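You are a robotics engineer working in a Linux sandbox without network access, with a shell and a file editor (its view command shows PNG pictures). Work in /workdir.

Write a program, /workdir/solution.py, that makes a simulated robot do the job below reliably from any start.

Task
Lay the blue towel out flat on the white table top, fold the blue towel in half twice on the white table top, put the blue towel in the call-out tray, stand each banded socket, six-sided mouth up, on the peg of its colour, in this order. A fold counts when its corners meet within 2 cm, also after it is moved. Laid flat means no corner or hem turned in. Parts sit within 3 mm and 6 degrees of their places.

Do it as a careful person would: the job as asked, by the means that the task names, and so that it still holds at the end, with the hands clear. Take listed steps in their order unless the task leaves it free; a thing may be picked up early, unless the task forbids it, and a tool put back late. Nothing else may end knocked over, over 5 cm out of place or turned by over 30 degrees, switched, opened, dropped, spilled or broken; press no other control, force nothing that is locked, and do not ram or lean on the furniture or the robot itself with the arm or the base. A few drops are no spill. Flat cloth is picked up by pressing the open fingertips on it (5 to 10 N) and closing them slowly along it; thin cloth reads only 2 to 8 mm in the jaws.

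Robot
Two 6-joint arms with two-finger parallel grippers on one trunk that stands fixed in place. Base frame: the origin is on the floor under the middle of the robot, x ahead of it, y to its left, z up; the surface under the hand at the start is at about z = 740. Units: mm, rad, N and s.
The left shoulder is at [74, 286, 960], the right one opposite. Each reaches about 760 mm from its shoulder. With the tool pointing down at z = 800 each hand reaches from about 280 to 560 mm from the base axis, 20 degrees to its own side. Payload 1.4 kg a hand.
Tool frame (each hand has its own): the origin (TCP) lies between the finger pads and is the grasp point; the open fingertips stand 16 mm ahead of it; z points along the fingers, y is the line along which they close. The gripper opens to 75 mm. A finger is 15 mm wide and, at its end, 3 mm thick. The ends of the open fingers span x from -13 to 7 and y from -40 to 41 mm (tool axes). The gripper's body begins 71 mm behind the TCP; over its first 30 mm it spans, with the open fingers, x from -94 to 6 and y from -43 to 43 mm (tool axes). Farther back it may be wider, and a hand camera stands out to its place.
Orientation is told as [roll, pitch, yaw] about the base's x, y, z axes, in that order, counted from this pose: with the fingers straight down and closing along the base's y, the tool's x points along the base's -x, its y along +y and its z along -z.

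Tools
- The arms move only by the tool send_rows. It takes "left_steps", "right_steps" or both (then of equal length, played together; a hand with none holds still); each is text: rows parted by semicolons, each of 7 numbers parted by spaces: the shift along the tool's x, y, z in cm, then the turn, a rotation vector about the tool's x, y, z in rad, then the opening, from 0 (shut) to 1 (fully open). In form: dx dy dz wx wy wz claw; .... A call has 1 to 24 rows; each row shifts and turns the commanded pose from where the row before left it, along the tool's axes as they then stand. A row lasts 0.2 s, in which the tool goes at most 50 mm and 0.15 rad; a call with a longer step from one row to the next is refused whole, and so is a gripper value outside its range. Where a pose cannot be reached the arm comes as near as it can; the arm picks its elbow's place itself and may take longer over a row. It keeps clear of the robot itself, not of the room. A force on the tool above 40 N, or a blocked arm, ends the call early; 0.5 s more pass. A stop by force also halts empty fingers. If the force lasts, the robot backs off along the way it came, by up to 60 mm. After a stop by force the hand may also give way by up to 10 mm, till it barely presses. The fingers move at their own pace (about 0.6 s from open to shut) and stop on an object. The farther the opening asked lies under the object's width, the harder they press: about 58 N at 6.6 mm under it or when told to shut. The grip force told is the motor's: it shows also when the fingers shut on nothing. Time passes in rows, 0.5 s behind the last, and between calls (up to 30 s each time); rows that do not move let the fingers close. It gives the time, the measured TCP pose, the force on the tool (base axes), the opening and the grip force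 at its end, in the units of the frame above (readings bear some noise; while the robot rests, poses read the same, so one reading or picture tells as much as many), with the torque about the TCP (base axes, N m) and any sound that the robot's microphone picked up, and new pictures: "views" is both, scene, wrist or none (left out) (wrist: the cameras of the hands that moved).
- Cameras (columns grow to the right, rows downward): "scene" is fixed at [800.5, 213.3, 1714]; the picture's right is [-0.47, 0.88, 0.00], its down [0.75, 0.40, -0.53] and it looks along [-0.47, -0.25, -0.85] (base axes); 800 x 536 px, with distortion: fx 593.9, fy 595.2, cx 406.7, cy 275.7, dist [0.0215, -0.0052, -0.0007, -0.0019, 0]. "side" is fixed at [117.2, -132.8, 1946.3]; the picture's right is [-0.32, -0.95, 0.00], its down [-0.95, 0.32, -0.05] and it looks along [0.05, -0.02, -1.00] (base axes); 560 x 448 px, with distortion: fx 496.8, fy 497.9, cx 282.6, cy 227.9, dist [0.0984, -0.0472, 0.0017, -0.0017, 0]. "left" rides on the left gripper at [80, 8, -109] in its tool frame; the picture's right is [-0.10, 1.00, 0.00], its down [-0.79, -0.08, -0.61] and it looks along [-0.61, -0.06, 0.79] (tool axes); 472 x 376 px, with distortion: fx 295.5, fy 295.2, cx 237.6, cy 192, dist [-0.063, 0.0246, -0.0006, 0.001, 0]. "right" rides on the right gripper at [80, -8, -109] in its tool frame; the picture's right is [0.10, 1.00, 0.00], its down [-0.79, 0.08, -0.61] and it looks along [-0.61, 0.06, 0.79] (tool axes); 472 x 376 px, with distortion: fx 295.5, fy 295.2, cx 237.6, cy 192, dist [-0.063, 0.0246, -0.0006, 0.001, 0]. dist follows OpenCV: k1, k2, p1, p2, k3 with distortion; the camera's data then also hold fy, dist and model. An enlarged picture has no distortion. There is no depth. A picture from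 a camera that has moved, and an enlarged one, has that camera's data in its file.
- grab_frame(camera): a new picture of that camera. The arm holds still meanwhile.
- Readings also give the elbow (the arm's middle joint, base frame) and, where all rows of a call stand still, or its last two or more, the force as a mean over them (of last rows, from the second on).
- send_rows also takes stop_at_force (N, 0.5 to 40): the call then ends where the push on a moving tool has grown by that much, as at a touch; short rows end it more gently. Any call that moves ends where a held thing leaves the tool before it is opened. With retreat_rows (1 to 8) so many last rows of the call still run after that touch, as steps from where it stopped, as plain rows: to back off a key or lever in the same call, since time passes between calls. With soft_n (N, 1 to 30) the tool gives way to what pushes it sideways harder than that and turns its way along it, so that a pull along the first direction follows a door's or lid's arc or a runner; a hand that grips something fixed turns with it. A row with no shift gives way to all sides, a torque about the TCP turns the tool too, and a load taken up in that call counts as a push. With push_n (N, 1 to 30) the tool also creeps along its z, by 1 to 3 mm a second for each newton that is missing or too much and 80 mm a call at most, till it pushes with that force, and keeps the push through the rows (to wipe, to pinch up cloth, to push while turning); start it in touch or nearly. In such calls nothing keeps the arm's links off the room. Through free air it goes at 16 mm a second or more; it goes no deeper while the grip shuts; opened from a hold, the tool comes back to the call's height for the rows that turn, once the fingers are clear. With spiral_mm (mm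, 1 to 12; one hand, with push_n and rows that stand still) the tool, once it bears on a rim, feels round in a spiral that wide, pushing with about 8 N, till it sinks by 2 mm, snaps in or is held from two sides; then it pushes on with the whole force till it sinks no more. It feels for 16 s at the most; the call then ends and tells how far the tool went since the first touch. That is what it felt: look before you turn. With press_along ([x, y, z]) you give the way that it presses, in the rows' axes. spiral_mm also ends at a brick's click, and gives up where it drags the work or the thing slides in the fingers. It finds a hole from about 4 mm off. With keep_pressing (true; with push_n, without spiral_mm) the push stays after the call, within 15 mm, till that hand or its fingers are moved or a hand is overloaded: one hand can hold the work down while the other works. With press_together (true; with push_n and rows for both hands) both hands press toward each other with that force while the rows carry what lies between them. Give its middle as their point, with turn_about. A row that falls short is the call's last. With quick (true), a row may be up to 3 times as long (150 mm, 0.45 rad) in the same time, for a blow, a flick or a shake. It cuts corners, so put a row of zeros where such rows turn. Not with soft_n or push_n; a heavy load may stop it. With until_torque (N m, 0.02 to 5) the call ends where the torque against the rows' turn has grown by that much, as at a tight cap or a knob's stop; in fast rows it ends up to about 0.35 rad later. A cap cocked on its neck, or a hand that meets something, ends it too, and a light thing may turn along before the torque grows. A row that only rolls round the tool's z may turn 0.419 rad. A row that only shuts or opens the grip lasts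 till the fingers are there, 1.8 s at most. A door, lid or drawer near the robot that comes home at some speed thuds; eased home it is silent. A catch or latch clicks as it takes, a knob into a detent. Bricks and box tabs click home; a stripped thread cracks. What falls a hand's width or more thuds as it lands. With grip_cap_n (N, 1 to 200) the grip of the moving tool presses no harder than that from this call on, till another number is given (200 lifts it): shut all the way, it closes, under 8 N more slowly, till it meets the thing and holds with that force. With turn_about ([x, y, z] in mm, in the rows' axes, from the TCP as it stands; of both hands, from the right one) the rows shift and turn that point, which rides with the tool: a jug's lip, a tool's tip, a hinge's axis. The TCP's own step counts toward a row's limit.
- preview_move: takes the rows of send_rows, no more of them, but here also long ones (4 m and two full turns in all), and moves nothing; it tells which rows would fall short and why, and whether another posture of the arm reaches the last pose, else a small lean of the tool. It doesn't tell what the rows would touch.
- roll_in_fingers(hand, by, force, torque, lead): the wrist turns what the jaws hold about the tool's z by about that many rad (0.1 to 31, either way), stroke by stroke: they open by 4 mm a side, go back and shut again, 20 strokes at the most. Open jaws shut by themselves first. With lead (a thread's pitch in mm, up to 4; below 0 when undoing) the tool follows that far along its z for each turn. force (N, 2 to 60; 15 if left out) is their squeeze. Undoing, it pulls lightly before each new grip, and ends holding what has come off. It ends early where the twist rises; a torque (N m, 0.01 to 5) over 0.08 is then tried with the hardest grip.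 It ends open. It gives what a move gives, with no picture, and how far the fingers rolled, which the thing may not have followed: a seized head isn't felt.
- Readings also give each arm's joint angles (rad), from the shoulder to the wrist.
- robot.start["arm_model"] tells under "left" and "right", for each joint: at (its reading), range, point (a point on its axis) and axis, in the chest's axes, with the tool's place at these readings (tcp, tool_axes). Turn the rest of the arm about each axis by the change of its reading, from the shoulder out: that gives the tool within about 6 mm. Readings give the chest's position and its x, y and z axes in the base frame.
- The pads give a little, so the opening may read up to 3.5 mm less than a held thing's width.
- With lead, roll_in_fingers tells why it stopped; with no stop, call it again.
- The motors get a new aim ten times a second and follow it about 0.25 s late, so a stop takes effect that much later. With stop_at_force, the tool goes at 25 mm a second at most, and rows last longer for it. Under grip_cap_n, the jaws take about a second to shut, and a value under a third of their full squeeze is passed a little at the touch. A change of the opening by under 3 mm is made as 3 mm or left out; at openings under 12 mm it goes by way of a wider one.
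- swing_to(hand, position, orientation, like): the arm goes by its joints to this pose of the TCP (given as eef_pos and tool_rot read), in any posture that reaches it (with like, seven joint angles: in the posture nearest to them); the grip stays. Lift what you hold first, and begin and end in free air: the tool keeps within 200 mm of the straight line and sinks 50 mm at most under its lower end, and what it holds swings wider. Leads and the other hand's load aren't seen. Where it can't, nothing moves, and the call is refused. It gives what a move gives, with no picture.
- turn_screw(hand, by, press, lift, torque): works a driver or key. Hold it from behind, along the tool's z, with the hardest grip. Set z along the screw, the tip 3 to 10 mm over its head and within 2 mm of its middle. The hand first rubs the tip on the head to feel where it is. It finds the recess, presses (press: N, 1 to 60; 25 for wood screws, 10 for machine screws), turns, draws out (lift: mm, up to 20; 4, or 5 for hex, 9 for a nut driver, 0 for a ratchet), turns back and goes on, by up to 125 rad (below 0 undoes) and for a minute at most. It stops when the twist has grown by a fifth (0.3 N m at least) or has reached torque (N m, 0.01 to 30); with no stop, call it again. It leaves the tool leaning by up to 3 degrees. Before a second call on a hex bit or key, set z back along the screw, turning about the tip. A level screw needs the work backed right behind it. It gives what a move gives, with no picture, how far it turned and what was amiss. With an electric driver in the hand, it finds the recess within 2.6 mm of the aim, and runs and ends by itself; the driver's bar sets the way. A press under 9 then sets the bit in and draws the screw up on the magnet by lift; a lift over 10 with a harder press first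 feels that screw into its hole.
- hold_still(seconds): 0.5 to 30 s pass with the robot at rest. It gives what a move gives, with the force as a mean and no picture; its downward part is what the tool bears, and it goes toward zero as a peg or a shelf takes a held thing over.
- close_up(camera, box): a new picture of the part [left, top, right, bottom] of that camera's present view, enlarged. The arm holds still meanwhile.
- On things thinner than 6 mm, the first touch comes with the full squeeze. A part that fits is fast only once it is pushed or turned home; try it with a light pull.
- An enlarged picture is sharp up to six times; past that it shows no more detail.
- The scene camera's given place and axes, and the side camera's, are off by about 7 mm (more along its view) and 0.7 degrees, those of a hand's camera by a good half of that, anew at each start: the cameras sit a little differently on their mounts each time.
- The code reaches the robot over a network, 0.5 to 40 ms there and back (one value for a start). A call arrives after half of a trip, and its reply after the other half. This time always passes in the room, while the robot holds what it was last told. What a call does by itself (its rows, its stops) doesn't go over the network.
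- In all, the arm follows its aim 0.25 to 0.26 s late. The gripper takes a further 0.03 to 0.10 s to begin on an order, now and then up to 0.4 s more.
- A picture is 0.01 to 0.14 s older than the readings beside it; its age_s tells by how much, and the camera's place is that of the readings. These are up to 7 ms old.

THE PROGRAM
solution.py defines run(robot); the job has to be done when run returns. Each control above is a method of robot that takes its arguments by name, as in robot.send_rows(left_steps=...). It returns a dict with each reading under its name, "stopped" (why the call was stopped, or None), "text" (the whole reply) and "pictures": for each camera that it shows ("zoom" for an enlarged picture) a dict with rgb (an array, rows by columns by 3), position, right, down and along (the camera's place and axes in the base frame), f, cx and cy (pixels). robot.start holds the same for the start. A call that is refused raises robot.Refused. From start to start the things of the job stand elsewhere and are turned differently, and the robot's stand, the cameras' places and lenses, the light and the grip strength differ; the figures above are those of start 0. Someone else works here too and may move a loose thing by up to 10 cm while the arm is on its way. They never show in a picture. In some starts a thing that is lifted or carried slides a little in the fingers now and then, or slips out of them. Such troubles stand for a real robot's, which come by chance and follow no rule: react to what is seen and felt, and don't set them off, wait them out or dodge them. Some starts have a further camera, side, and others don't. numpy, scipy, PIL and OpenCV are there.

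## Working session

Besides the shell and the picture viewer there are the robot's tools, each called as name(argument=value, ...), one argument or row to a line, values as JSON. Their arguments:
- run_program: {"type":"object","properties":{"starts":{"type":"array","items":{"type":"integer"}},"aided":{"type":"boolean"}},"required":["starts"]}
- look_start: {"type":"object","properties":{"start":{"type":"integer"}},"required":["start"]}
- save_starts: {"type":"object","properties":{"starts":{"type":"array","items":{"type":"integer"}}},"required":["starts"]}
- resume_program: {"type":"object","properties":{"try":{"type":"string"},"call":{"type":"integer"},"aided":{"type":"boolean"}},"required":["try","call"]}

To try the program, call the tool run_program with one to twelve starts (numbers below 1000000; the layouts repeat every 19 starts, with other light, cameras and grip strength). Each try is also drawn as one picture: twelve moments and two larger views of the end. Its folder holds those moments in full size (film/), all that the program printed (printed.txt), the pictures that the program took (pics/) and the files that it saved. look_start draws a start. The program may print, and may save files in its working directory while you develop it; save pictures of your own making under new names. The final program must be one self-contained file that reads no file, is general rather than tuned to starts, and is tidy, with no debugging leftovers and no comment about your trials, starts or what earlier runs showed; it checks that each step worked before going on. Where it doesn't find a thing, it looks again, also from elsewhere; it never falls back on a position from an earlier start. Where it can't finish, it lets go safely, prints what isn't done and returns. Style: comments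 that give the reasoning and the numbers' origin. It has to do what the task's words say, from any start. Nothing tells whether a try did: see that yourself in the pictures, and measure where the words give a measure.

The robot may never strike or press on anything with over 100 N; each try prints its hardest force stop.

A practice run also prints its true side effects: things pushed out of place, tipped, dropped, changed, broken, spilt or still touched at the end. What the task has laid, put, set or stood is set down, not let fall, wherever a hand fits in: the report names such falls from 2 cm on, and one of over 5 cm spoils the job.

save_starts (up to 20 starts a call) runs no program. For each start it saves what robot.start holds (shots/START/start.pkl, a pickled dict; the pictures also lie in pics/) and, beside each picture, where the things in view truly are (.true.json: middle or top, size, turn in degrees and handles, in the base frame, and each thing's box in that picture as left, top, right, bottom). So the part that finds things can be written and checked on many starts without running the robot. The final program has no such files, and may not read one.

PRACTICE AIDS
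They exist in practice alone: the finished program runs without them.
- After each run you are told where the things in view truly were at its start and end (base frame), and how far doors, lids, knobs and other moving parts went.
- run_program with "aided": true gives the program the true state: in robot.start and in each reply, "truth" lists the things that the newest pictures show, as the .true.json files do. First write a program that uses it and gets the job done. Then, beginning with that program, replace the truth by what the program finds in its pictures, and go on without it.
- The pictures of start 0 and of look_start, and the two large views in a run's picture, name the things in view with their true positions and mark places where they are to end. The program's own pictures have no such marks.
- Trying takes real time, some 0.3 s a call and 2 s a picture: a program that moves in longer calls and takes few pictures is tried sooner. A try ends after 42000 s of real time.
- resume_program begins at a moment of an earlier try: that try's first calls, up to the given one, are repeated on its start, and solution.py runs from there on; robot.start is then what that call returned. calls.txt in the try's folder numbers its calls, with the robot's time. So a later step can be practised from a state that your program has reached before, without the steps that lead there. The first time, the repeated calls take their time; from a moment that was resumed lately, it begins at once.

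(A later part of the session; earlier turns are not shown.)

```bash
cd /workdir; cat src/62_lay.py
```

```text
# ----------------------------------------------------------------------------------------------
# Laying the towel out flat
# ----------------------------------------------------------------------------------------------

BITE = 18.0      # how far over its tip a hanging corner is taken
JAMMED = 8.0     # the jaws read no more than this on thin cloth (task)
TIP_Z = 1030.0   # just over the shoulders, where level fingers reach freely
HANG_Z = 1500.0  # from here the longest hang ends at TIP_Z
GRIP_INSET = 19.0  # from a side hem to the middle of the pinch
LONGEST_HEM_SPAN = TOWEL_LONG - 4  # hands that stand farther apart hold a diagonal
CURLED, TURNED_IN = 8.0, 12.5  # by how much a corner falls short of the hems' crossing; the least that folds over is 15 mm
NEARLY_FLAT = 0.955  # share of the area; with less of it open, a corner that is turned in falsifies the diagonals
CLEAR_FACE = 5.0  # a smaller difference between the diagonals can come from how the towel was laid
DROP = TOWEL_SHORT - HELD  # how far the towel hangs under a pinched long hem


class Laying(Cloth):
    """Hangs the towel from a long hem and draws it onto the table, till it lies flat.

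    What hung lowest comes to lie cleanly. So the towel is first drawn outward, which leaves
    clean corners on the near side, and then by those toward the robot.
    """

    def __init__(self, shop):
        super().__init__(shop)
        self.known_corner, self.missed_corners = None, []
        self.random = np.random.default_rng(0)  # varies the choice of corner, so that a failure is not repeated

    def lay_out(self, anew):
        """Returns the flat towel's outline. With `anew`, it is not left as it lies even if that is flat."""
        lane, tries, last, area, face = self.lane, 0, None, 0.0, None
        while not self.shop.out_of_time(0.7):  # the rest of the time is for folding and for the sockets
            outlines = self.survey()
            outline, gain = outlines[0], outlines[0].area / TOWEL_AREA - area
            area += gain
            box, short_by, blunt = self.flaws(outline)
            if area > NEARLY_FLAT:
                face = self.face_sign(outline) + (face or 0) / 2  # earlier looks count too, for a single one can be unclear
            # A flat towel is turned over unless its face is clearly right; once on the way, only if it is clearly wrong.
            turn_over = face is not None and face < (CLEAR_FACE if area > NEARLY_FLAT else -CLEAR_FACE) and not self.shop.out_of_time(0.5)
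            log('flat? short by %s area %.3f blunt %s turn %s' % (fmt(short_by), area, fmt(blunt), turn_over))
            keep = not (anew or turn_over)
            if keep and self.is_flat(outline, TURNED_IN if last == 'pressed' else CURLED):
                return outline
            if keep and last != 'pressed' and self.is_flat(outline, 25):
                for k in np.flatnonzero(blunt >= CURLED):
                    self.press_corner(outline, box[k], unit(unit(box[k - 1] - box[k]) + unit(box[k - 3] - box[k])))
                last = 'pressed'
                continue
            anew, far_good = False, abs(short_by[2]) < 13 and blunt[2:].max() < 17
            ends = [outline.extreme(-lane.out + way * lane.side) for way in (-1, 1)]
            if far_good and not turn_over and area > 0.86 and (last == 'inward' or last == 'wiped' and gain > 0.01):
                self.smooth_near_hem(outline, ends)
                last = 'wiped'
                continue
            open_enough = (area > 0.55 and dist(*ends) > 0.72 * TOWEL_LONG
                           or last == 'outward' and area > 0.45 and dist(*ends) > 0.88 * TOWEL_LONG)
            grips = [self.plan_pinch(outline, hand, end, heading(ends[1] - ends[0])) for hand, end in zip(HANDS, ends)] \
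                if open_enough and tries < 3 else [None]
            if all(grips):
                corners = self.likely_corners(outlines)
                sharp = all(any(dist(c.point, end) < 12 and c.trust > 0.2 for c in corners) for end in ends)
                log('near hem', fmt(ends), '%.0f' % dist(*ends), last, sharp)
                span = self.pinch_corners({hand: grip[1:] for hand, grip in zip(HANDS, grips)}) \
                    and self.hang(DROP + 70, taut=abs(dist(*ends) - TOWEL_LONG) < 8)
                whole_hem = span and abs(span + 2 * GRIP_INSET - TOWEL_LONG) < 25
                tries += 0.3 if whole_hem else 1
                inward = whole_hem and not turn_over and (last == 'outward' or last == 'wiped' and sharp and far_good)
            else:
                tries, inward, face = 0, False, None
                span = self.take_any_corner(outlines) and self.take_lowest_corner() and self.take_long_hem()
            last = 'inward' if inward else 'outward'
            log('LAY', last, span)
            if not (span and (self.lay_inward(span) if inward else self.lay_outward(span))):
                last = face = None
                self.put_down()
            elif not inward and face is not None:  # laying it outward turns the towel over
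                face = -face
        raise GiveUp('the towel would not lie flat')

    def face_sign(self, outline):
        """By how much the diagonal from the near left corner is the longer one; this tells which face is up.

        The towel's weave makes one diagonal 5 to 25 mm shorter, and its corners curl once they have been creased.
        The near left corner ends on top of the packet, so it must not be one of these.
        """
        box = outline.rectangle(self.lane.side)
        from_left, from_right = (np.ptp(outline.rim @ unit(box[k + 2] - box[k])) for k in (0, 1))
        log('diagonals %.1f' % (from_left - from_right))
        return from_left - from_right

    def flaws(self, outline):
        """The corners from the near left on, how short the sides are and how blunt the corners.
        A hem turned in makes a side short, a corner turned in leaves it blunt."""
        box = outline.rectangle(self.lane.side)
        return box, np.tile([TOWEL_LONG, TOWEL_SHORT], 2) - dist(box, np.roll(box, -1, 0)), dist(box[:, None], outline.rim).min(1)

    def is_flat(self, outline, bluntest=TURNED_IN):
        _, short_by, blunt = self.flaws(outline)
        return outline.area > 0.975 * TOWEL_AREA and np.abs(short_by).max() < 10 and blunt.max() < bluntest

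    def press_corner(self, outline, corner, inward):
        """A corner that was creased stands up. The shut fingers find the cloth's height, skim out over the corner and press it down."""
        rig, first, last = self.rig, corner + 40 * inward, corner + 6 * inward
        choices = [(abs(lean) + abs(turn) / 2, hand, aim(yaw, lean)) for hand in HANDS for turn in (0, 0.5, -0.5, 1.0, -1.0)
                   for yaw in heading(inward) + turn + np.array([-0.5, 0.5]) * np.pi
                   for lean in [rig.least_lean(hand, [first, last, first + 100 * UP], yaw)] if lean is not None]
        if not (choices and self.shop.free_for_fingers(np.array([first, last])).all()):
            return
        _, hand, R = min(choices, key=lambda choice: choice[0])
        exact = self.aim_at(outline, {hand: (first, R)}, 100)
        if exact and self.touch_down(exact, 0.0, WIPE_FORCE):
            tip = rig.tip(hand) + 6 * UP
            rig.move({hand: [(tip, R), (tip + last - first, R)]}, speed=SLOW)
            rig.set_jaws(hand, [0] * 10, **self.pressing([hand], PINCH_FORCE))
            rig.shift(hand, 50 * UP, speed=120)
        log('pressed corner', hand, fmt(corner))
        rig.park([hand])

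    def smooth_near_hem(self, outline, ends):
        """Wipes out what the pinches have left of their ridges. Near the chest, the fingers tilt to stay clear of it."""
        rig, lane, poses = self.rig, self.lane, {}
        room = np.clip(min(self.shop.edge.depth(ends).min() - 10, ((ends - lane.origin) @ lane.out).min() + 12), 0, 35)
        for hand, end in zip(HANDS, ends):
            spot = outline.pinch_spot(end, aim(heading(lane.side)), 0, INSET, self.shop.free_for_fingers)
            if spot is None:
                return
            axes = [trailing(aim(heading(lane.side), lean), lane.out, tilt) for lean in np.arange(0, 0.85, 0.1) for tilt in (0, 0.2, 0.4, 0.6)]
            R = next((R for R in axes if all(rig.room(hand, spot - step * lane.out, R) > 0.06 for step in (0, room))), None)
            poses[hand] = None if R is None else self.aim_at_corner(hand, end, spot, R, 0, INSET - 2)
            if poses[hand] is None:
                return
        if self.touch_down(poses, 0.0, WIPE_FORCE):
            self.wipe([(room / 8, 2.5, 0)] * 8)

    def likely_corners(self, outlines):
        """The first outline's corners. One that lies on the table is in the same place in all views."""
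        corners = outlines[0].corners()
        for other in outlines[1:]:
            seconds = other.corners()
            for corner in corners:
                same = [c.trust for c in seconds if dist(c.point, corner.point) < 12]
                corner.trust = (corner.trust + max(same, default=0.0)) / 2
        return corners

    def take_any_corner(self, outlines):
        """The right hand pinches what looks most like a corner; the nearer it is, the longer the towel hangs.

        What it cannot reach, the left hand takes, so as to put it down in the lane.
        """
        outline, corners = outlines[0], self.likely_corners(outlines)
        for hand in ('right', 'left'):
            choices = []
            for corner in corners:
                grip = self.plan_pinch(outline, hand, corner.point, heading(corner.point - outline.middle) + np.pi / 2)
                if grip:
                    known = self.known_corner is not None and dist(corner.point, self.known_corner) < 65
                    missed = sum(dist(corner.point, point) < 25 for point in self.missed_corners)
                    worth = corner.trust + known - missed + dist(corner.point, outline.middle) / 300 - grip[0] / 200
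                    choices.append((worth + self.random.uniform(0, 0.2), corner.point, grip[1:]))
            if choices:
                _, point, grip = max(choices, key=lambda choice: choice[0])
                taken = self.pinch_corners({hand: grip})
                self.known_corner, self.missed_corners = None, [] if taken else self.missed_corners + [point]
                return taken and hand == 'right'
        return False

    def hanging_place(self):
        """A spot over the lane that is far enough from both shoulders for level fingers."""
        spots = np.array([self.lane.place(out, side) for out in range(100, 300, 20) for side in range(0, 400, 20)])
        cost = (np.abs(dist(spots, SHOULDER['left']) - 590) + 2 * np.maximum(320 - dist(spots, SHOULDER['right']), 0)
                + 2 * np.maximum(dist(spots, SHOULDER['right']) - 400, 0) + np.maximum(150 - self.shop.gap(spots), 0))
        return spots[cost.argmin()]

    def take_lowest_corner(self):
        """Wherever the towel hangs from, its lowest point is a corner. The left hand takes that in the air."""
        rig, place = self.rig, self.hanging_place()
        yaw = heading(place - SHOULDER['right'])
        clear = 200 if self.lane.gap(rig.tip('right')) < 30 else LONGEST_HANG
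        if not self.carry({'right': [rig.within_reach('right', at_height(rig.tip('right'), TABLE_Z + clear), rig.axes('right')),
                                     (at_height(place, max(1200, TABLE_Z + clear)), aim(yaw, 1.1)), (at_height(place, HANG_Z), aim(yaw, 1.95))]}, speed=200):
            return False
        yaw, lowest = heading(place - SHOULDER['left']), at_height(place, TIP_Z)
        for twist in (0.7, -1.4, 1.05, 0):
            rig.jaws['left'] = FULL_OPENING
            held, views = rig.tip('right'), []
            for turn, back in ((0, 220), (-0.6, 190), (0.5, 190), (0, 90)):
                lean = 1.5 if back > 100 else 1.6 + max(lowest[2] - 1020, 0) / 550
                R = aim(yaw + (-0.1 if turn > 0 else turn), lean)  # facing it from the right, the wrist would meet the post
                rig.move({'left': rig.way_to('left', lowest - back * aim(yaw + turn, lean)[:, 2], R)}, speed=240, rest=1)
                views.append(rig.look('left'))
                if turn >= 0:
                    lowest = lowest_point(views, held, lambda view, points: rig.clear_of_fingers('left', view, points))
                if not self.holds('right'):
                    return False
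                too_high = 200 if lowest is None else min(lowest[2] - TIP_Z, 200)
                if too_high > 90 and held[2] > HANG_Z - 30:  # a short hang is lowered to the left hand
                    self.carry({'right': [(held - too_high * UP, rig.axes('right'))]}, speed=150)
                    lowest = at_height(place, TIP_Z)
                    break
                if lowest is None:
                    return False
            else:
                log('lowest', fmt(lowest)); true_corners()
                rig.go('left', lowest + BITE * UP + 26 * R[:, 2], R, speed=100, rest=1)
                rig.set_jaws('left', [50, 25, 0, 0, 0])
                if self.holds('left') and rig.opening('left') < JAMMED:
                    return True
                # A corner that shows its face meets the jaws with its hems, and jams or springs out. So the towel is turned.
                rig.set_jaws('left', [FULL_OPENING] * 3)
                rig.shift('left', -160 * R[:, 2], speed=120)
                self.carry({'right': [(rig.tip('right'), rot(twist * UP) @ rig.axes('right'))]})
        return False

    def take_long_hem(self):
        """The left hand keeps its corner while the right one moves to the other end of its long hem.

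        Held by a diagonal, the towel lies down as two triangles. The long hem must be the upper
        one's, since what lies on a hem stays draped over it when it is lifted; laying the towel
        outward instead puts the other triangle on top. Returns the hands' span.
        """
        rig, lane = self.rig, self.lane
        span = self.hang(DROP + 100)
        for _ in range(3):
            # Under a diagonal the side corners hang 170 to 250 mm deep.
            if not (span and self.carry(self.hem_poses(span, [(lane.depth, 290), (lane.depth, 255), (lane.depth - 150, 170), (60, 30), (40, 20)]), speed=130)):
                return None
            self.middle = lane.place(TOWEL_SHORT / 2, span / 2)
            outline, corner = self.free_hem_end(rig.tip('right'), 0.8)
            if corner is None and outline.area > 0.65 * TOWEL_AREA:  # it was the hem already
                return self.hang(DROP + 130)
            if corner is None and span > 330:
                if not (self.carry(self.hem_poses(span, [(60, 200), (15, 290)]), speed=170)
                        and self.carry(self.hem_poses(span, [(15, 255), (170, 165), (300, 30), (320, 20)],
                                                      [(15, 255), (110, 190), (150, 110), (150, 100)]), speed=130)):
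                    return None
                released = rig.tip('right')
                self.let_go(['right'])
                rig.park(['right'])
                outline, corner = self.free_hem_end(released, 0.5)
            else:
                self.let_go(['right'])
            grip = corner is not None and self.plan_pinch(outline, 'right', corner, heading(corner - rig.tip('left')))
            if not (grip and self.pinch_corners({'right': grip[1:]})):
                break
            span = self.hang(DROP + 130)
            if not span or span < LONGEST_HEM_SPAN:
                return span
        else:
            return None
        # The kept corner is a true one. Hung from that next time, the towel comes down by a diagonal.
        if self.carry({'left': rig.carry_poses('left', [lane.place(70, 0, 2 * SET_DOWN)], heading(lane.side))}, speed=100):
            self.known_corner = rig.tip('left')
            self.let_go(['left'])
        return None

    def free_hem_end(self, other, evidence):
        """An outline and a corner in it, away from the `other` one, from which a long hem runs uncovered to the left hand."""
        held = self.rig.tip('left')
        outlines = self.survey(park=False)
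        choices = [(outline.hem_evidence(corner.point, held), corner.trust, outline, corner.point)
                   for outline in outlines for corner in outline.corners()
                   if 0.75 < np.linalg.norm(corner.point - held) / TOWEL_LONG < 1.03 and dist(corner.point, other) > 150]
        log('hem ends', ' '.join('%s %.2f %.2f' % (fmt(c[3]), c[0], c[1]) for c in choices))
        choices = [choice for choice in choices if choice[0] > evidence]
        return max(choices, key=lambda choice: choice[0] + choice[1] / 2)[2:] if choices else (outlines[0], None)

    def hang(self, up, taut=False):
        """Lifts the towel between the hands and pulls it taut. Returns their span, or None if it slipped."""
        rig = self.rig
        span = np.linalg.norm(rig.tip('right') - rig.tip('left')) - (0 if taut else 10)
        ends = self.hem_poses(span, [(150, up)])
        rise = max(TABLE_Z + 190 - min(rig.tip(hand)[2] for hand in HANDS), 0)
        if not self.carry({hand: [rig.within_reach(hand, rig.tip(hand) + rise * UP, rig.axes(hand))] + ends[hand] for hand in HANDS}, speed=170):
            return None
        if not all(rig.reached(hand, ends[hand][0][0]) for hand in HANDS) and not self.carry(ends):
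            return None
        span = span if taut else self.stretch()
        log('span', span); rig.look('scene'); true_corners()
        return span

    def stretch(self):
        """The right hand creeps away till the cloth is taut. The push is told beyond the joints'
        friction, which would set off a stop by force at once."""
        rig, span = self.rig, 0.0
        while all(map(self.holds, HANDS)):
            line = rig.tip('right') - rig.tip('left')
            if np.linalg.norm(line) < span + 12 or np.linalg.norm(line) > TOWEL_DIAGONAL:
                return np.linalg.norm(line) - 12  # this much the pull has stretched it
            span = np.linalg.norm(line)
            rig.set_jaws('right', [0] * 12, push_n=4.0, press_along=(rig.axes('right').T @ unit(line)).tolist())
        return None

    def lay_outward(self, span):
        """The lower hem meets the table on a gentle slope, which turns it backward wherever it hangs
        between 170 and 260 mm deep. How the held hem lands does not matter."""
        last = min(self.lane.depth - 40, 290)
        if not self.carry(self.hem_poses(span, [(10, 310), (10, 265), (145, 170), (last, 75), (last - 40, 20)]), speed=130):
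            return False
        self.let_go(HANDS)
        self.middle = self.lane.place(TOWEL_SHORT / 2, span / 2)
        return True

    def lay_inward(self, span):
        """Draws the towel toward the robot. The hem hangs over the pinch's ridge like a flap; sinking
        a little backward at the end turns it forward, under the leading fingertips."""
        first = self.lane.depth
        last = max(first - 290, 90)  # the near hem ends 90 mm nearer than this
        touch = first - last - 190  # the rest of the way lays the hanging length down
        way = [(first, DROP + 40), (first, DROP + 18), (first - touch, DROP - 30), (last + 40, 62), (last, 50)]
        if not self.carry(self.hem_poses(span, way), speed=130):
            return False
        down = self.hem_poses(span, [(last + 15, SET_DOWN)])
        for hand, [(tip, R)] in down.items():  # the leading fingertip goes a little lower, so that it surely draws the hem
            lean = self.rig.least_lean(hand, [tip, tip - 50 * self.lane.out], yaw_of(R))
            down[hand] = [(tip, R if lean is None else trailing(aim(yaw_of(R), lean), -self.lane.out, 0.07))]
        if not self.carry(down, speed=SLOW):
            return False
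        # The fingertips press on the cloth and open, the trailing ones at rest; then they wipe the ridge flat.
        opening = PINCH_OPENING + 8
        self.rig.set_jaws(HANDS, [0] * 8, **self.pressing(HANDS, WIPE_FORCE + 0.5))
        self.wipe([(opening / 16, 0, opening * k / 8) for k in range(1, 9)] + [(5, 1.5, opening)] * 8)
        self.middle = self.lane.place(TOWEL_SHORT / 2, span / 2)
        return True
```

```bash
cd /workdir; cat src/60_towel.py; cat dev/p32.py; cat dev/debug.py
```

```text
# ----------------------------------------------------------------------------------------------
# Taking hold of the towel and letting it go
# ----------------------------------------------------------------------------------------------

PINCH_OPENING = 48.0  # the towel is stiff: between fingers much closer than 40 mm it does not buckle up
PINCH_FORCE = 7.0     # the task asks for 5 to 10 N
WIPE_FORCE = 2.5      # enough to draw the whole towel along
INSET = 9.0           # of the fingertips from the outline
HELD = INSET + 1.5 + PINCH_OPENING  # from the hem to where the cloth leaves the inner finger
SET_DOWN = 8.0        # height of the fingers' ends over the cloth's bed when they let go
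SLOW = 60.0           # mm/s near things: the arm stops 0.25 s late, and at this pace stays well under 100 N
ARM_GAP = 60.0
FOREARM_HALF = 60.0   # half of the arm's widest link, from pictures
LONGEST_HANG = 500.0  # held this high near a corner, the towel clears the tray and the sockets


class Cloth:
    def __init__(self, shop):
        self.shop, self.rig, self.lane = shop, shop.rig, shop.lane
        self.middle = shop.lane.place(TOWEL_SHORT / 2, 100)

    def survey(self, park=True):
        """The towel's outlines, the one seen most from above first. A hand looks too if the fixed cameras
        do not show all of it, or if there is only the one that looks at a slant."""
        rig = self.rig
        if park:
            rig.park()
        for half in (340, 520):
            square = [self.middle + (x, y, 0) for x in (-half, half) for y in (-half, half)]
            outlines = self.outlines_in([rig.look_at(name, square) for name in rig.fixed], half + 100)
            whole = [o for o in outlines if self.in_full_view(o)]
            if whole or not park:
                break
        if park and (not whole or len(rig.fixed) < 2):
            whole = self.look_from_above(outlines) + whole
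        if not (whole or outlines):
            raise GiveUp('the towel was not found')
        outlines = sorted(whole or outlines, key=lambda o: -unit(o.view.p - o.middle)[2])
        self.middle = outlines[0].middle
        return outlines

    def look_from_above(self, outlines):
        """The nearer hand takes pictures from high up, till they cover the towel and its surroundings.
        Returns the outline in their mosaic as a list of one, or of none if that does not show it all."""
        def steeply_seen(view, points):
            return rig.clear_of_fingers(hand, view, points) & (dist(points, view.p) < 0.8 * (view.p[2] - CLOTH_Z))

        rig, pieces, found = self.rig, [], []
        self.middle = outlines[0].middle if outlines else self.middle
        hand = min(HANDS, key=lambda hand: dist(self.middle, SHOULDER[hand]))
        plan = Plan(at_height(self.middle, CLOTH_Z), 440, 1.0)
        spots, poses = plan.points()[::20, ::20].reshape(-1, 3), rig.lookouts(hand, self.middle)
        worths = np.array([steeply_seen(view, spots) * (1 - dist(spots, view.p) / 1000) for view in (rig.outlook_from(hand, *pose) for pose in poses)])
        while len(pieces) < 6:
            rims = [outline.rim[::20] for outline in found + outlines]
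            gains = worths @ (dist(spots[:, None], np.vstack(rims)).min(1) < 35 if rims else np.ones(len(spots)))
            if gains.max() < 2:
                break
            rig.move({hand: rig.way_to(hand, *poses[gains.argmax()])}, speed=240, rest=1)
            view = rig.look(hand)
            worths[gains.argmax()] = worths[:, steeply_seen(view, spots)] = 0
            pieces.append((view, steeply_seen(view, plan.points())))
            found = self.outlines_in([mosaic(plan, pieces)], 440)
        log('mosaic', hand, len(poses), [fmt(view.p) for view, _ in pieces])
        rig.park([hand])
        return [o for o in found if np.isfinite([o.view.sample(o.rim + 6 * toward(k * np.pi / 2)) for k in range(4)]).all()]

    def outlines_in(self, views, half):
        return [o for o in (Outline(view, self.middle, half, self.shop.rail.covers) for view in views) if o.found]

    def in_full_view(self, outline):
        arms = np.vstack([self.rig.body(hand, *self.rig.pose(hand)) for hand in HANDS])
        view, rim = outline.view, outline.rim[::10]
        sights = (rim - view.p) / np.linalg.norm(rim - view.p, axis=1, keepdims=True)
        return view.shows(rim, 3).all() and np.linalg.norm(np.cross(sights[:, None], arms - view.p), axis=-1).min() > FOREARM_HALF

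    def holds(self, hand):
        return self.rig.jaws[hand] == 0 and self.rig.opening(hand) > 0.7  # empty jaws read 0, cloth 1.3 mm or more

    def plan_pinch(self, outline, hand, corner, yaw):
        """Cost, aim, spot and tool axes of the best pinch at a corner, or None if it is out of reach.

        The ridge should run along `yaw`, where the cloth will be pulled taut; it then leaves no pleat.
        """
        rig, best = self.rig, None
        for turn in (0, 0.25, -0.25, 0.5, -0.5, 0.8, -0.8, 1.2, -1.2, 1.57):
            for flip in (0, np.pi):
                cost = 40 * abs(turn) + 8 * flip
                spot = outline.pinch_spot(corner, aim(yaw + turn), PINCH_OPENING, INSET, self.shop.free_for_fingers)
                if spot is None or (best and cost + dist(spot, corner) >= best[0]):
                    continue
                deeper = spot + np.outer(range(0, 41 if chest_gap(spot) < 110 else 1, 10), AHEAD)  # next to the chest, it may have to be
                spot, lean = next(((spot, lean) for spot in deeper
                                   for lean in [rig.least_lean(hand, [spot, spot + 40 * UP], yaw + turn + flip)] if lean is not None), (None, None))
                if spot is None:
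                    continue
                R = aim(yaw + turn + flip, lean)
                cost += dist(spot, corner) + 25 * abs(lean)
                if (best is None or cost < best[0]) and min(rig.arm_gap({hand: (spot + up * UP, R)}) for up in (0, 65, 130)) > ARM_GAP:
                    best = cost, spot if dist(spot, deeper[0]) > 5 else corner, spot, R
        return best

    def hover(self, hand, spot, R, height):
        """Brings the open hand over a spot. Returns its camera's view, or None if it did not get there."""
        rig = self.rig
        rig.jaws[hand] = FULL_OPENING
        over = rig.within_reach(hand, at_height(spot, TABLE_Z) + height * R[:, 2] / R[2, 2], R)
        rig.move({hand: rig.way_to(hand, *over)}, speed=240, rest=1)
        return rig.look(hand) if rig.reached(hand, over[0]) else None

    def aim_at_corner(self, hand, corner, spot, R, opening, inset):
        """The hand's own camera settles the last millimetres. None if the towel no longer lies as it was seen."""
        view = self.hover(hand, spot, R, 65)
        near = view and Outline(view, spot, 130, self.shop.rail.covers, least_area=1200, bridge=31)  # sheen leaves pale streaks
        exact = near.pinch_spot(corner, R, opening, inset, self.shop.free_for_fingers) if near and near.found else None
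        pose = exact is not None and self.rig.within_reach(hand, at_height(exact, self.shop.bed(exact)), R, margin=0.04)
        return pose if pose and np.linalg.norm(pose[0] - spot) < max(30, 0.65 * opening) else None

    def pinch_corners(self, grips):
        """Takes the cloth at corners: {hand: (aim, spot, axes)}. Where layers lie on each other, it takes a wider and firmer pinch."""
        for opening, inset, force in ((PINCH_OPENING, INSET, PINCH_FORCE), (56.0, 14.0, 10.0), (72.0, 12.0, 15.0)):
            poses = {}
            for hand in [hand for hand in grips if not self.holds(hand)]:
                poses[hand] = self.aim_at_corner(hand, *grips[hand], opening, inset)
                if poses[hand] is None:
                    return False
            if not poses or self.close_on(poses, opening, force):
                return True
        return False

    def aim_at(self, outline, poses, height):
        """Corrects poses on the flat or folded towel by the hands' cameras, which see its hems from `height`.
        None if the towel no longer lies as it was seen."""
        exact = {}
        for hand, (spot, R) in poses.items():
            view = self.hover(hand, spot, R, height / R[2, 2] ** 2)  # a leaning camera sees the table only far ahead
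            spot = view and outline.as_seen(spot, view, lambda points: self.rig.clear_of_fingers(hand, view, points))
            if spot is None:
                return None
            exact[hand] = at_height(spot, TABLE_Z), R
        return exact

    def pressing(self, hands, force):
        down = unit(sum(self.rig.axes(hand).T @ -UP for hand in hands))
        return dict(push_n=force, press_along=down.tolist())

    def slide_jaws(self, hands, opening, force, motion=lambda a, b: np.zeros(6)):
        """Opens or shuts fingertips that press on the cloth, 6 mm a row. `motion` gives the hand's shift
        and turn in the base's axes while the opening goes from a to b."""
        rig = self.rig
        rig.jaws.update({hand: opening for hand in hands})
        for _ in range(5):  # a ridge that buckles between the fingers can pass for a loss and end the call
            now = max(rig.opening(hand) for hand in hands)
            openings = np.r_[np.linspace(now, opening, int(abs(opening - now) / 6) + 2), [opening] * 3]
            rows = {hand: [] for hand in hands}
            for hand in hands:
                R = rig.axes(hand)
                for a, b in zip(openings, openings[1:]):
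                    shift, turn = np.split(motion(a, b), 2)
                    rows[hand].append(np.r_[R.T @ shift / 10, R.T @ turn, a / FULL_OPENING])  # the arm lags the jaws by a row
                    R = rot(turn) @ R
            if LOST not in (rig.send(rows, **self.pressing(hands, force)) or ''):
                break

    def touch_down(self, poses, opening, force, thick=2.0):
        rig, hands = self.rig, list(poses)
        rig.jaws.update({hand: opening for hand in hands})
        for height, speed in ((45, 150), (thick + 12, SLOW), (thick + 5, SLOW)):  # each step makes good what the last one fell short of
            goals = {hand: [(spot + height * UP, R)] for hand, (spot, R) in poses.items()}
            if rig.move(goals, speed=speed) or not all(rig.reached(hand, goals[hand][0][0]) for hand in hands):
                return False
        for hand in hands:
            rig.set_jaws(hand, [opening] * 8, **self.pressing([hand], force))
        return True

    def close_on(self, poses, opening=PINCH_OPENING, force=PINCH_FORCE, thick=2.0, **motion):
        if not self.touch_down(poses, opening, force, thick):
            return False
        rig = self.rig
        self.slide_jaws(list(poses), 0, force, **motion)
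        return self.carry({hand: [(at_height(rig.tip(hand), spot[2] + 25 + thick), rig.axes(hand) if motion else R)]
                           for hand, (spot, R) in poses.items()}, speed=100)

    def carry(self, paths, **options):
        """Moves hands that hold cloth. Tells whether they got there and all still hold it."""
        for attempt in range(6):
            stopped = self.rig.move(paths, **options)
            if not (stopped and (LOST in stopped or stopped == FELL_SHORT and attempt < 2) and all(map(self.holds, paths))):
                break
            # A ridge that settles in the jaws can pass for a loss and end the call; go on from there.
            passed = min(np.linalg.norm([pose[0] - self.rig.tip(hand) for pose in path], axis=1).argmin() for hand, path in paths.items())
            paths = {hand: path[passed:] for hand, path in paths.items()}
        return not stopped and all(map(self.holds, paths))

    def let_go(self, hands, along=np.zeros(3), opening=PINCH_OPENING):
        """Opens the fingers. Moving by half the opening meanwhile keeps the trailing finger at rest;
        a tilted hand also rises, or its lower finger would sink onto the cloth and drag it."""
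        rig = self.rig
        rig.jaws.update({hand: opening for hand in hands})
        rig.move({hand: [(rig.tip(hand) + (along + abs(rig.axes(hand)[2, 1]) * UP) * opening / 2, rig.axes(hand))] for hand in hands}, speed=SLOW, rest=2)
        rig.shift(hands, UP * 50, speed=120)

    def back_off(self, hand):
        """Opens the fingers and draws them out of the cloth the way they point."""
        self.rig.set_jaws(hand, [30] * 2)
        self.rig.shift(hand, -90 * self.rig.axes(hand)[:, 2], speed=120)

    def wipe(self, steps):
        """Both hands press lightly on the near corners and draw them toward the robot and apart.

        A step is (toward, apart, opening). Pressing harder, the fingertips would stick to the table.
        """
        rig, lane = self.rig, self.lane
        rig.jaws.update({hand: steps[-1][2] for hand in HANDS})
        rig.send({hand: [np.r_[rig.axes(hand).T @ (way * apart * lane.side - near * lane.out) / 10, 0, 0, 0, gap / FULL_OPENING]
                         for near, apart, gap in steps] for hand, way in zip(HANDS, (-1, 1))}, **self.pressing(HANDS, WIPE_FORCE))
        rig.move({hand: [(rig.tip(hand) + by, rig.axes(hand)) for by in (20 * UP, 60 * UP + 20 * lane.out)] for hand in HANDS}, speed=120)

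    def put_down(self):
        """Draws whatever is still held onto the lane in a line, so that nothing falls and no heap forms."""
        rig, lane = self.rig, self.lane
        if all(map(self.holds, HANDS)) and np.linalg.norm(rig.tip('left') - rig.tip('right')) < 220:  # too close to move side by side
            self.back_off('left')
        hands = [hand for hand in HANDS if self.holds(hand)]
        rig.park([hand for hand in HANDS if hand not in hands])
        for _ in range(2 if hands else 0):
            paths = {}
            for hand in hands:
                tip, way = rig.tip(hand), []
                if tip[2] > TABLE_Z + 60 or lane.gap(tip) > 30:
                    side = np.clip((tip - lane.origin) @ lane.side, 15, TOWEL_LONG)
                    first, last = (side, side) if len(hands) == 2 else (60, 400) if hand == 'right' else (120, 15)
                    high = np.clip(tip[2] - TABLE_Z, 220 if lane.gap(tip) < 30 else LONGEST_HANG, LONGEST_HANG)
                    way = [at_height(tip, TABLE_Z + high), lane.place(240, first, high), lane.place(240, first, min(high, 380))]
                    tip = lane.place(60, last)
                paths[hand] = rig.carry_poses(hand, way + [at_height(tip, CLOTH_Z + 2 * SET_DOWN)], yaw_of(rig.axes(hand)))
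            if self.carry(paths, speed=150) or all(rig.tip(hand)[2] < TABLE_Z + 60 for hand in hands if self.holds(hand)):
                break
        if hands:
            self.let_go(hands)
            self.middle = lane.place(TOWEL_SHORT / 2, TOWEL_LONG / 2)

    def hem_poses(self, span, way, left_way=None):
        """Poses that lead the hem between the hands along (out, up) over the lane; the left end may lag."""
        rig, lane, inset = self.rig, self.lane, 15.0
        line = rig.tip('right') - rig.tip('left')
        turn = wrap(heading(lane.side) - heading(line)) if dist(line, [0, 0]) > 150 else 0.0
        left_way = left_way or way
        sides = np.sqrt(span ** 2 - (np.subtract(way, left_way) ** 2).sum(1))
        return {'left': rig.carry_poses('left', [lane.place(out, inset, up) for out, up in left_way], heading(lane.side)),
                'right': rig.carry_poses('right', [lane.place(out, inset + side, up) for (out, up), side in zip(way, sides)],
                                         yaw_of(rig.axes('right')) + turn)}
_run = run
_T = Towel.__init__
def _dT(self, shop):
    save_state(shop.rig, Dbg.cal, edge=vars(shop.edge), lane=vars(shop.lane), sockets=shop.sockets); print('towel begins at', Dbg.n, 't%.0f' % shop.rig.reply['clock'], 'lane', fmt(shop.lane.origin), fmt(shop.lane.out, 2), shop.lane.depth)
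    Dbg.verbose = True; Dbg.shop = shop; _T(self, shop)
Towel.__init__ = _dT
_L = Laying.lay_out
def _dL(self, anew):
    o = _L(self, anew); metrics('flat', self); return o
Laying.lay_out = _dL
@guarded
def run(robot):
    global TIME_LIMIT
    TIME_LIMIT = 3600
    if round(float(robot.start['pictures']['scene']['position'][0]), 1) in [833.1, 693.9, 1014.3]:
        robot.start['pictures'].pop('side', None); print('NO SIDE', 'side' in robot.start['pictures'], loud=True)
    _run(robot); Dbg.rig.look('scene')
    print('RES end t%.0f' % Dbg.rig.reply['clock'], 'cpu %.0f' % time.process_time(), 'wall %.0f' % (time.time() - Dbg.t0), loud=True)


# ---- dev only ----
import time, pickle
from itertools import islice
from scipy.optimize import linear_sum_assignment
np.set_printoptions(suppress=True, linewidth=200)
def fmt(a, n=0):
    a = np.round(np.asarray(a, float), n)
    return str((a.astype(int) if n == 0 else a).tolist()).replace(' ', '')
import builtins
_log = open('log.txt', 'w') if __name__ != 'offline' else None
def print(*a, loud=False, **k):
    builtins.print(*a, file=_log, flush=True, **k)
    if loud: builtins.print(*a, **k)
log = print
class Dbg:
    cal = None
    truth = {}; n = 0; verbose = True; views = []; t0 = time.time(); rig = None
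_call = Rig.call
def _dcall(self, control, **a):
    t = time.time(); r = _call(self, control, **a); Dbg.n += 1; Dbg.rig = self
    for th in r.get('truth') or []:
        Dbg.truth[th['name'] + ('_bay' if th['name'] == 'call-out tray' and 'top' in th else '')] = th
    if control == 'send_rows' and (Dbg.verbose or r['stopped']):
        hs = [h for h in HANDS if h + '_steps' in a]
        print('  #%d t%.0f' % (Dbg.n, r['clock']), 'r%d' % (a[hs[0] + '_steps'].count(';') + 1), ' | '.join('%s %s F%s o%.1f g%.0f' % (h[0], fmt(self.tip(h)), fmt(r[h + '_force']), r[h + '_opening'], r[h + '_gripper_force']) for h in hs), (r['stopped'] or '')[:110])
    return r
Rig.call = _dcall
def _keep(f):
    def g(self, name, *a):
        v = f(self, name, *a)
        Dbg.views.append(dict(n=Dbg.n, name=name, p=v.p, R=v.R, pic={k: x for k, x in v.picture.items() if k != 'rgb'}, poses={h: self.pose(h) for h in HANDS}, truth=dict(Dbg.truth), corners=true_corners(False) if Dbg.cal and Dbg.cal.rail and 'call-out tray_bay' in Dbg.truth else None, opening={h: self.opening(h) for h in HANDS}))
        v.n = Dbg.n; cv2.imwrite('v%03d_%s.png' % (Dbg.n, name), v.rgb[..., ::-1])
        pickle.dump(Dbg.views, open('views.pkl', 'wb'))
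        return v
    return g
Rig.look = _keep(Rig.look); Rig.look_at = _keep(Rig.look_at)
def true_corners(show=True):
    t = Dbg.truth.get('blue towel')
    if t is None: return None
    c = mine(t['own_corners'])
    if show: print('     towel', fmt(c), t['lies_open'], 'top', t['top_z'], 'apart', fmt(sorted(np.linalg.norm(c[i] - c[j]) for i in range(4) for j in range(i)), 0)[1:-1].split(',')[1::4])
    return c
def mine(p):
    T = Dbg.truth['call-out tray_bay']; Q = rot([0, 0, np.radians(T['yaw'] + 90)])
    return Dbg.cal.rail.place((np.asarray(p, float) - T['top']) @ Q + BAY_CENTRE)
_ci = Calibration.__init__
def _dci(self, rig):
    _ci(self, rig); Dbg.cal = self
    for th in rig.robot.start.get('truth') or []:
        Dbg.truth[th['name'] + ('_bay' if th['name'] == 'call-out tray' and 'top' in th else '')] = th
Calibration.__init__ = _dci
def save_state(rig, cal, **more):
    pickle.dump(dict(arms={h: (a.error, a.mount) for h, a in rig.arms.items()}, fixed={n: (v.picture, v.p, v.R) for n, v in rig.fixed.items()},
        lenses={n: v.picture for n, v in rig.lenses.items()}, rail=(*cal.rail.origin[:2], cal.rail.yaw), truth=Dbg.truth, **more), open('state.pkl', 'wb'))
def load_state(robot, path, n=0):
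    s = pickle.load(open(path, 'rb'))
    rig = Rig.__new__(Rig); rig.robot = robot; rig.reply = robot.start; rig.arms = {}; rig.at_rest = False
    for h in HANDS:
        a = Arm.__new__(Arm); a.hand = h; a.error, a.mount = s['arms'][h]; rig.arms[h] = a
    rig.fixed = {n: View(*v) for n, v in s['fixed'].items()}; rig.lenses = {n: View(p) for n, p in s['lenses'].items()}
    if 'left_opening' in robot.start:
        rig.jaws = {h: 0.0 if robot.start[h + '_gripper_force'] > 3 else min(75.0, robot.start[h + '_opening']) for h in HANDS}
    Dbg.truth.update(s.get('truth', {})); cal = Calibration(rig); cal.rail = Rail(*s['rail']); Dbg.n = n; Dbg.rig = rig
    pickle.dump(s, open('state.pkl', 'wb'))
    return rig, cal, s
def restore(robot):
    """Claims the first queued experiment whose moment matches the clock."""
    import glob, os
    for f in sorted(glob.glob('/workdir/tmp/queue/*.pkl')):
        q = pickle.load(open(f, 'rb'))
        t = float(open('/workdir/runs/%s/calls.txt' % q['run']).read().split('\n')[q['call'] - 1].split()[1])
        if abs(t - robot.start['clock']) < 0.11:
            try: os.rename(f, f + '.done')
            except OSError: continue
            break
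    else: raise SystemExit('nothing queued')
    rig, cal, s = load_state(robot, '/workdir/runs/%s/state.pkl' % q['run'], q['call'])
    shop = Shop.__new__(Shop); shop.rig, shop.rail = rig, cal.rail; rig.ground = shop.ground
    shop.edge = TableEdge.__new__(TableEdge); vars(shop.edge).update(s['edge'])
    shop.lane = Lane.__new__(Lane); vars(shop.lane).update(s['lane']); shop.sockets = {COLOURS.index(k) if isinstance(k, str) else k: p for k, p in s['sockets'].items()}; shop.bay_filling = 0.0
    print('EXP', q, loud=True); Q.update(q)
    return rig, shop, q
def true_sockets(): return {COLOURS.index(k.split()[0]): mine(t['centre']) for k, t in Dbg.truth.items() if 'socket' in k}
def check_sockets(s):
    if not Dbg.truth: return
    T = true_sockets()
    print('   err', ' '.join('%s %s t%d' % (COLOURS[k][:3], fmt(s.places[k] - T[k]) if k in s.places else 'MISSING', Dbg.truth[COLOURS[k] + ' banded socket']['tilt']) for k in T if k not in s.places or np.linalg.norm(s.places[k] - T[k]) > 5 or Dbg.truth[COLOURS[k] + ' banded socket']['tilt'] > 5))
def check_one(k, centre):
    if Dbg.truth: print('   true', fmt(true_sockets()[k] - centre, 1), 't%d' % Dbg.truth[COLOURS[k] + ' banded socket']['tilt'], '#%d' % Dbg.n)
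def check_held(k, move):
    if Dbg.truth: print('   would end off by', fmt(true_sockets()[k] + move - Dbg.cal.rail.place(PEGS[k]) - 15 * UP, 1))
_sv = Cloth.survey
def _dsv(self, **k):
    o = _sv(self, **k); print('survey at', Dbg.n, len(o)); true_corners(); return o
Cloth.survey = _dsv
Q = {}
def snap(t, what, bed=None):
    rig = t.rig; c = np.mean([rig.tip(h) for h in HANDS if t.holds(h)] or [t.middle], 0)
    rig.look_at('scene', [at_height(c, z) + (x, y, 0) for x in (-150, 150) for y in (-200, 200) for z in (740, 880)])
    Dbg.bed = bed = bed or getattr(Dbg, 'bed', None); c = true_corners(False)
    if bed is None or c is None: print('SNAP', what, Dbg.n, end=''); return true_corners()
    A = np.array([bed.along, bed.out, UP]); f = lambda p: fmt((p - bed.corner) @ A.T)
    print('SNAP', what, Dbg.n, f(c), ' '.join('%s%s o%.1f' % (h[0], f(rig.tip(h)), rig.opening(h)) for h in HANDS if dist(rig.tip(h), rig.parked(h)[0]) > 40), 'gap %.0f' % rig.arm_gap({}), loud=Q.get('loud', False))
def guarded(f):
    import traceback
    def g(robot):
        try: f(robot)
        except Exception: traceback.print_exc(file=_log); print('CRASH', ' '.join(traceback.format_exc().split('\n')[-5:])[-300:], loud=True)
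    return g
def metrics(what, t):
    c = true_corners(False)
    if c is None: return print('RES %-6s' % what, 't%.0f #%d' % (t.rig.reply['clock'], Dbg.n), loud=True)
    D = np.linalg.norm(c[:, None] - c, axis=-1)
    print('RES %-6s' % what, 't%.0f #%d' % (t.rig.reply['clock'], Dbg.n), 'open', Dbg.truth['blue towel']['lies_open'], 'd01 %.0f d23 %.0f d03 %.0f d12 %.0f d02 %.0f d13 %.0f' % (D[0, 1], D[2, 3], D[0, 3], D[1, 2], D[0, 2], D[1, 3]))
    return D
def fold_data(t, state):
    metrics('state%d' % state, t); rig = t.rig
    if state >= 2 and Dbg.truth and Q.get('data'):
        for name in rig.fixed: rig.look_at(name, [t.middle + (x, y, 0) for x in (-150, 150) for y in (-150, 150)])
        c = true_corners(False)
        if np.ptp(c, axis=0).max() < 60:
            c = c.mean(0); hand = min(HANDS, key=lambda h: dist(c, SHOULDER[h])); yaw = heading(c - SHOULDER[hand])
            rig.move({hand: rig.way_to(hand, *rig.within_reach(hand, c + 90 * UP + 20 * toward(yaw), aim(yaw, 0.3)))}, speed=240, rest=1)
            rig.look_at(hand, c + 60 * BOX); rig.park()
        print('fold data till', Dbg.n)

_mosaic = mosaic
def mosaic(plan, pieces):
    v = _mosaic(plan, pieces); cv2.imwrite('m%04d.jpg' % Dbg.n, np.nan_to_num(v.rgb)[..., ::-1].astype(np.uint8)); return v
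```

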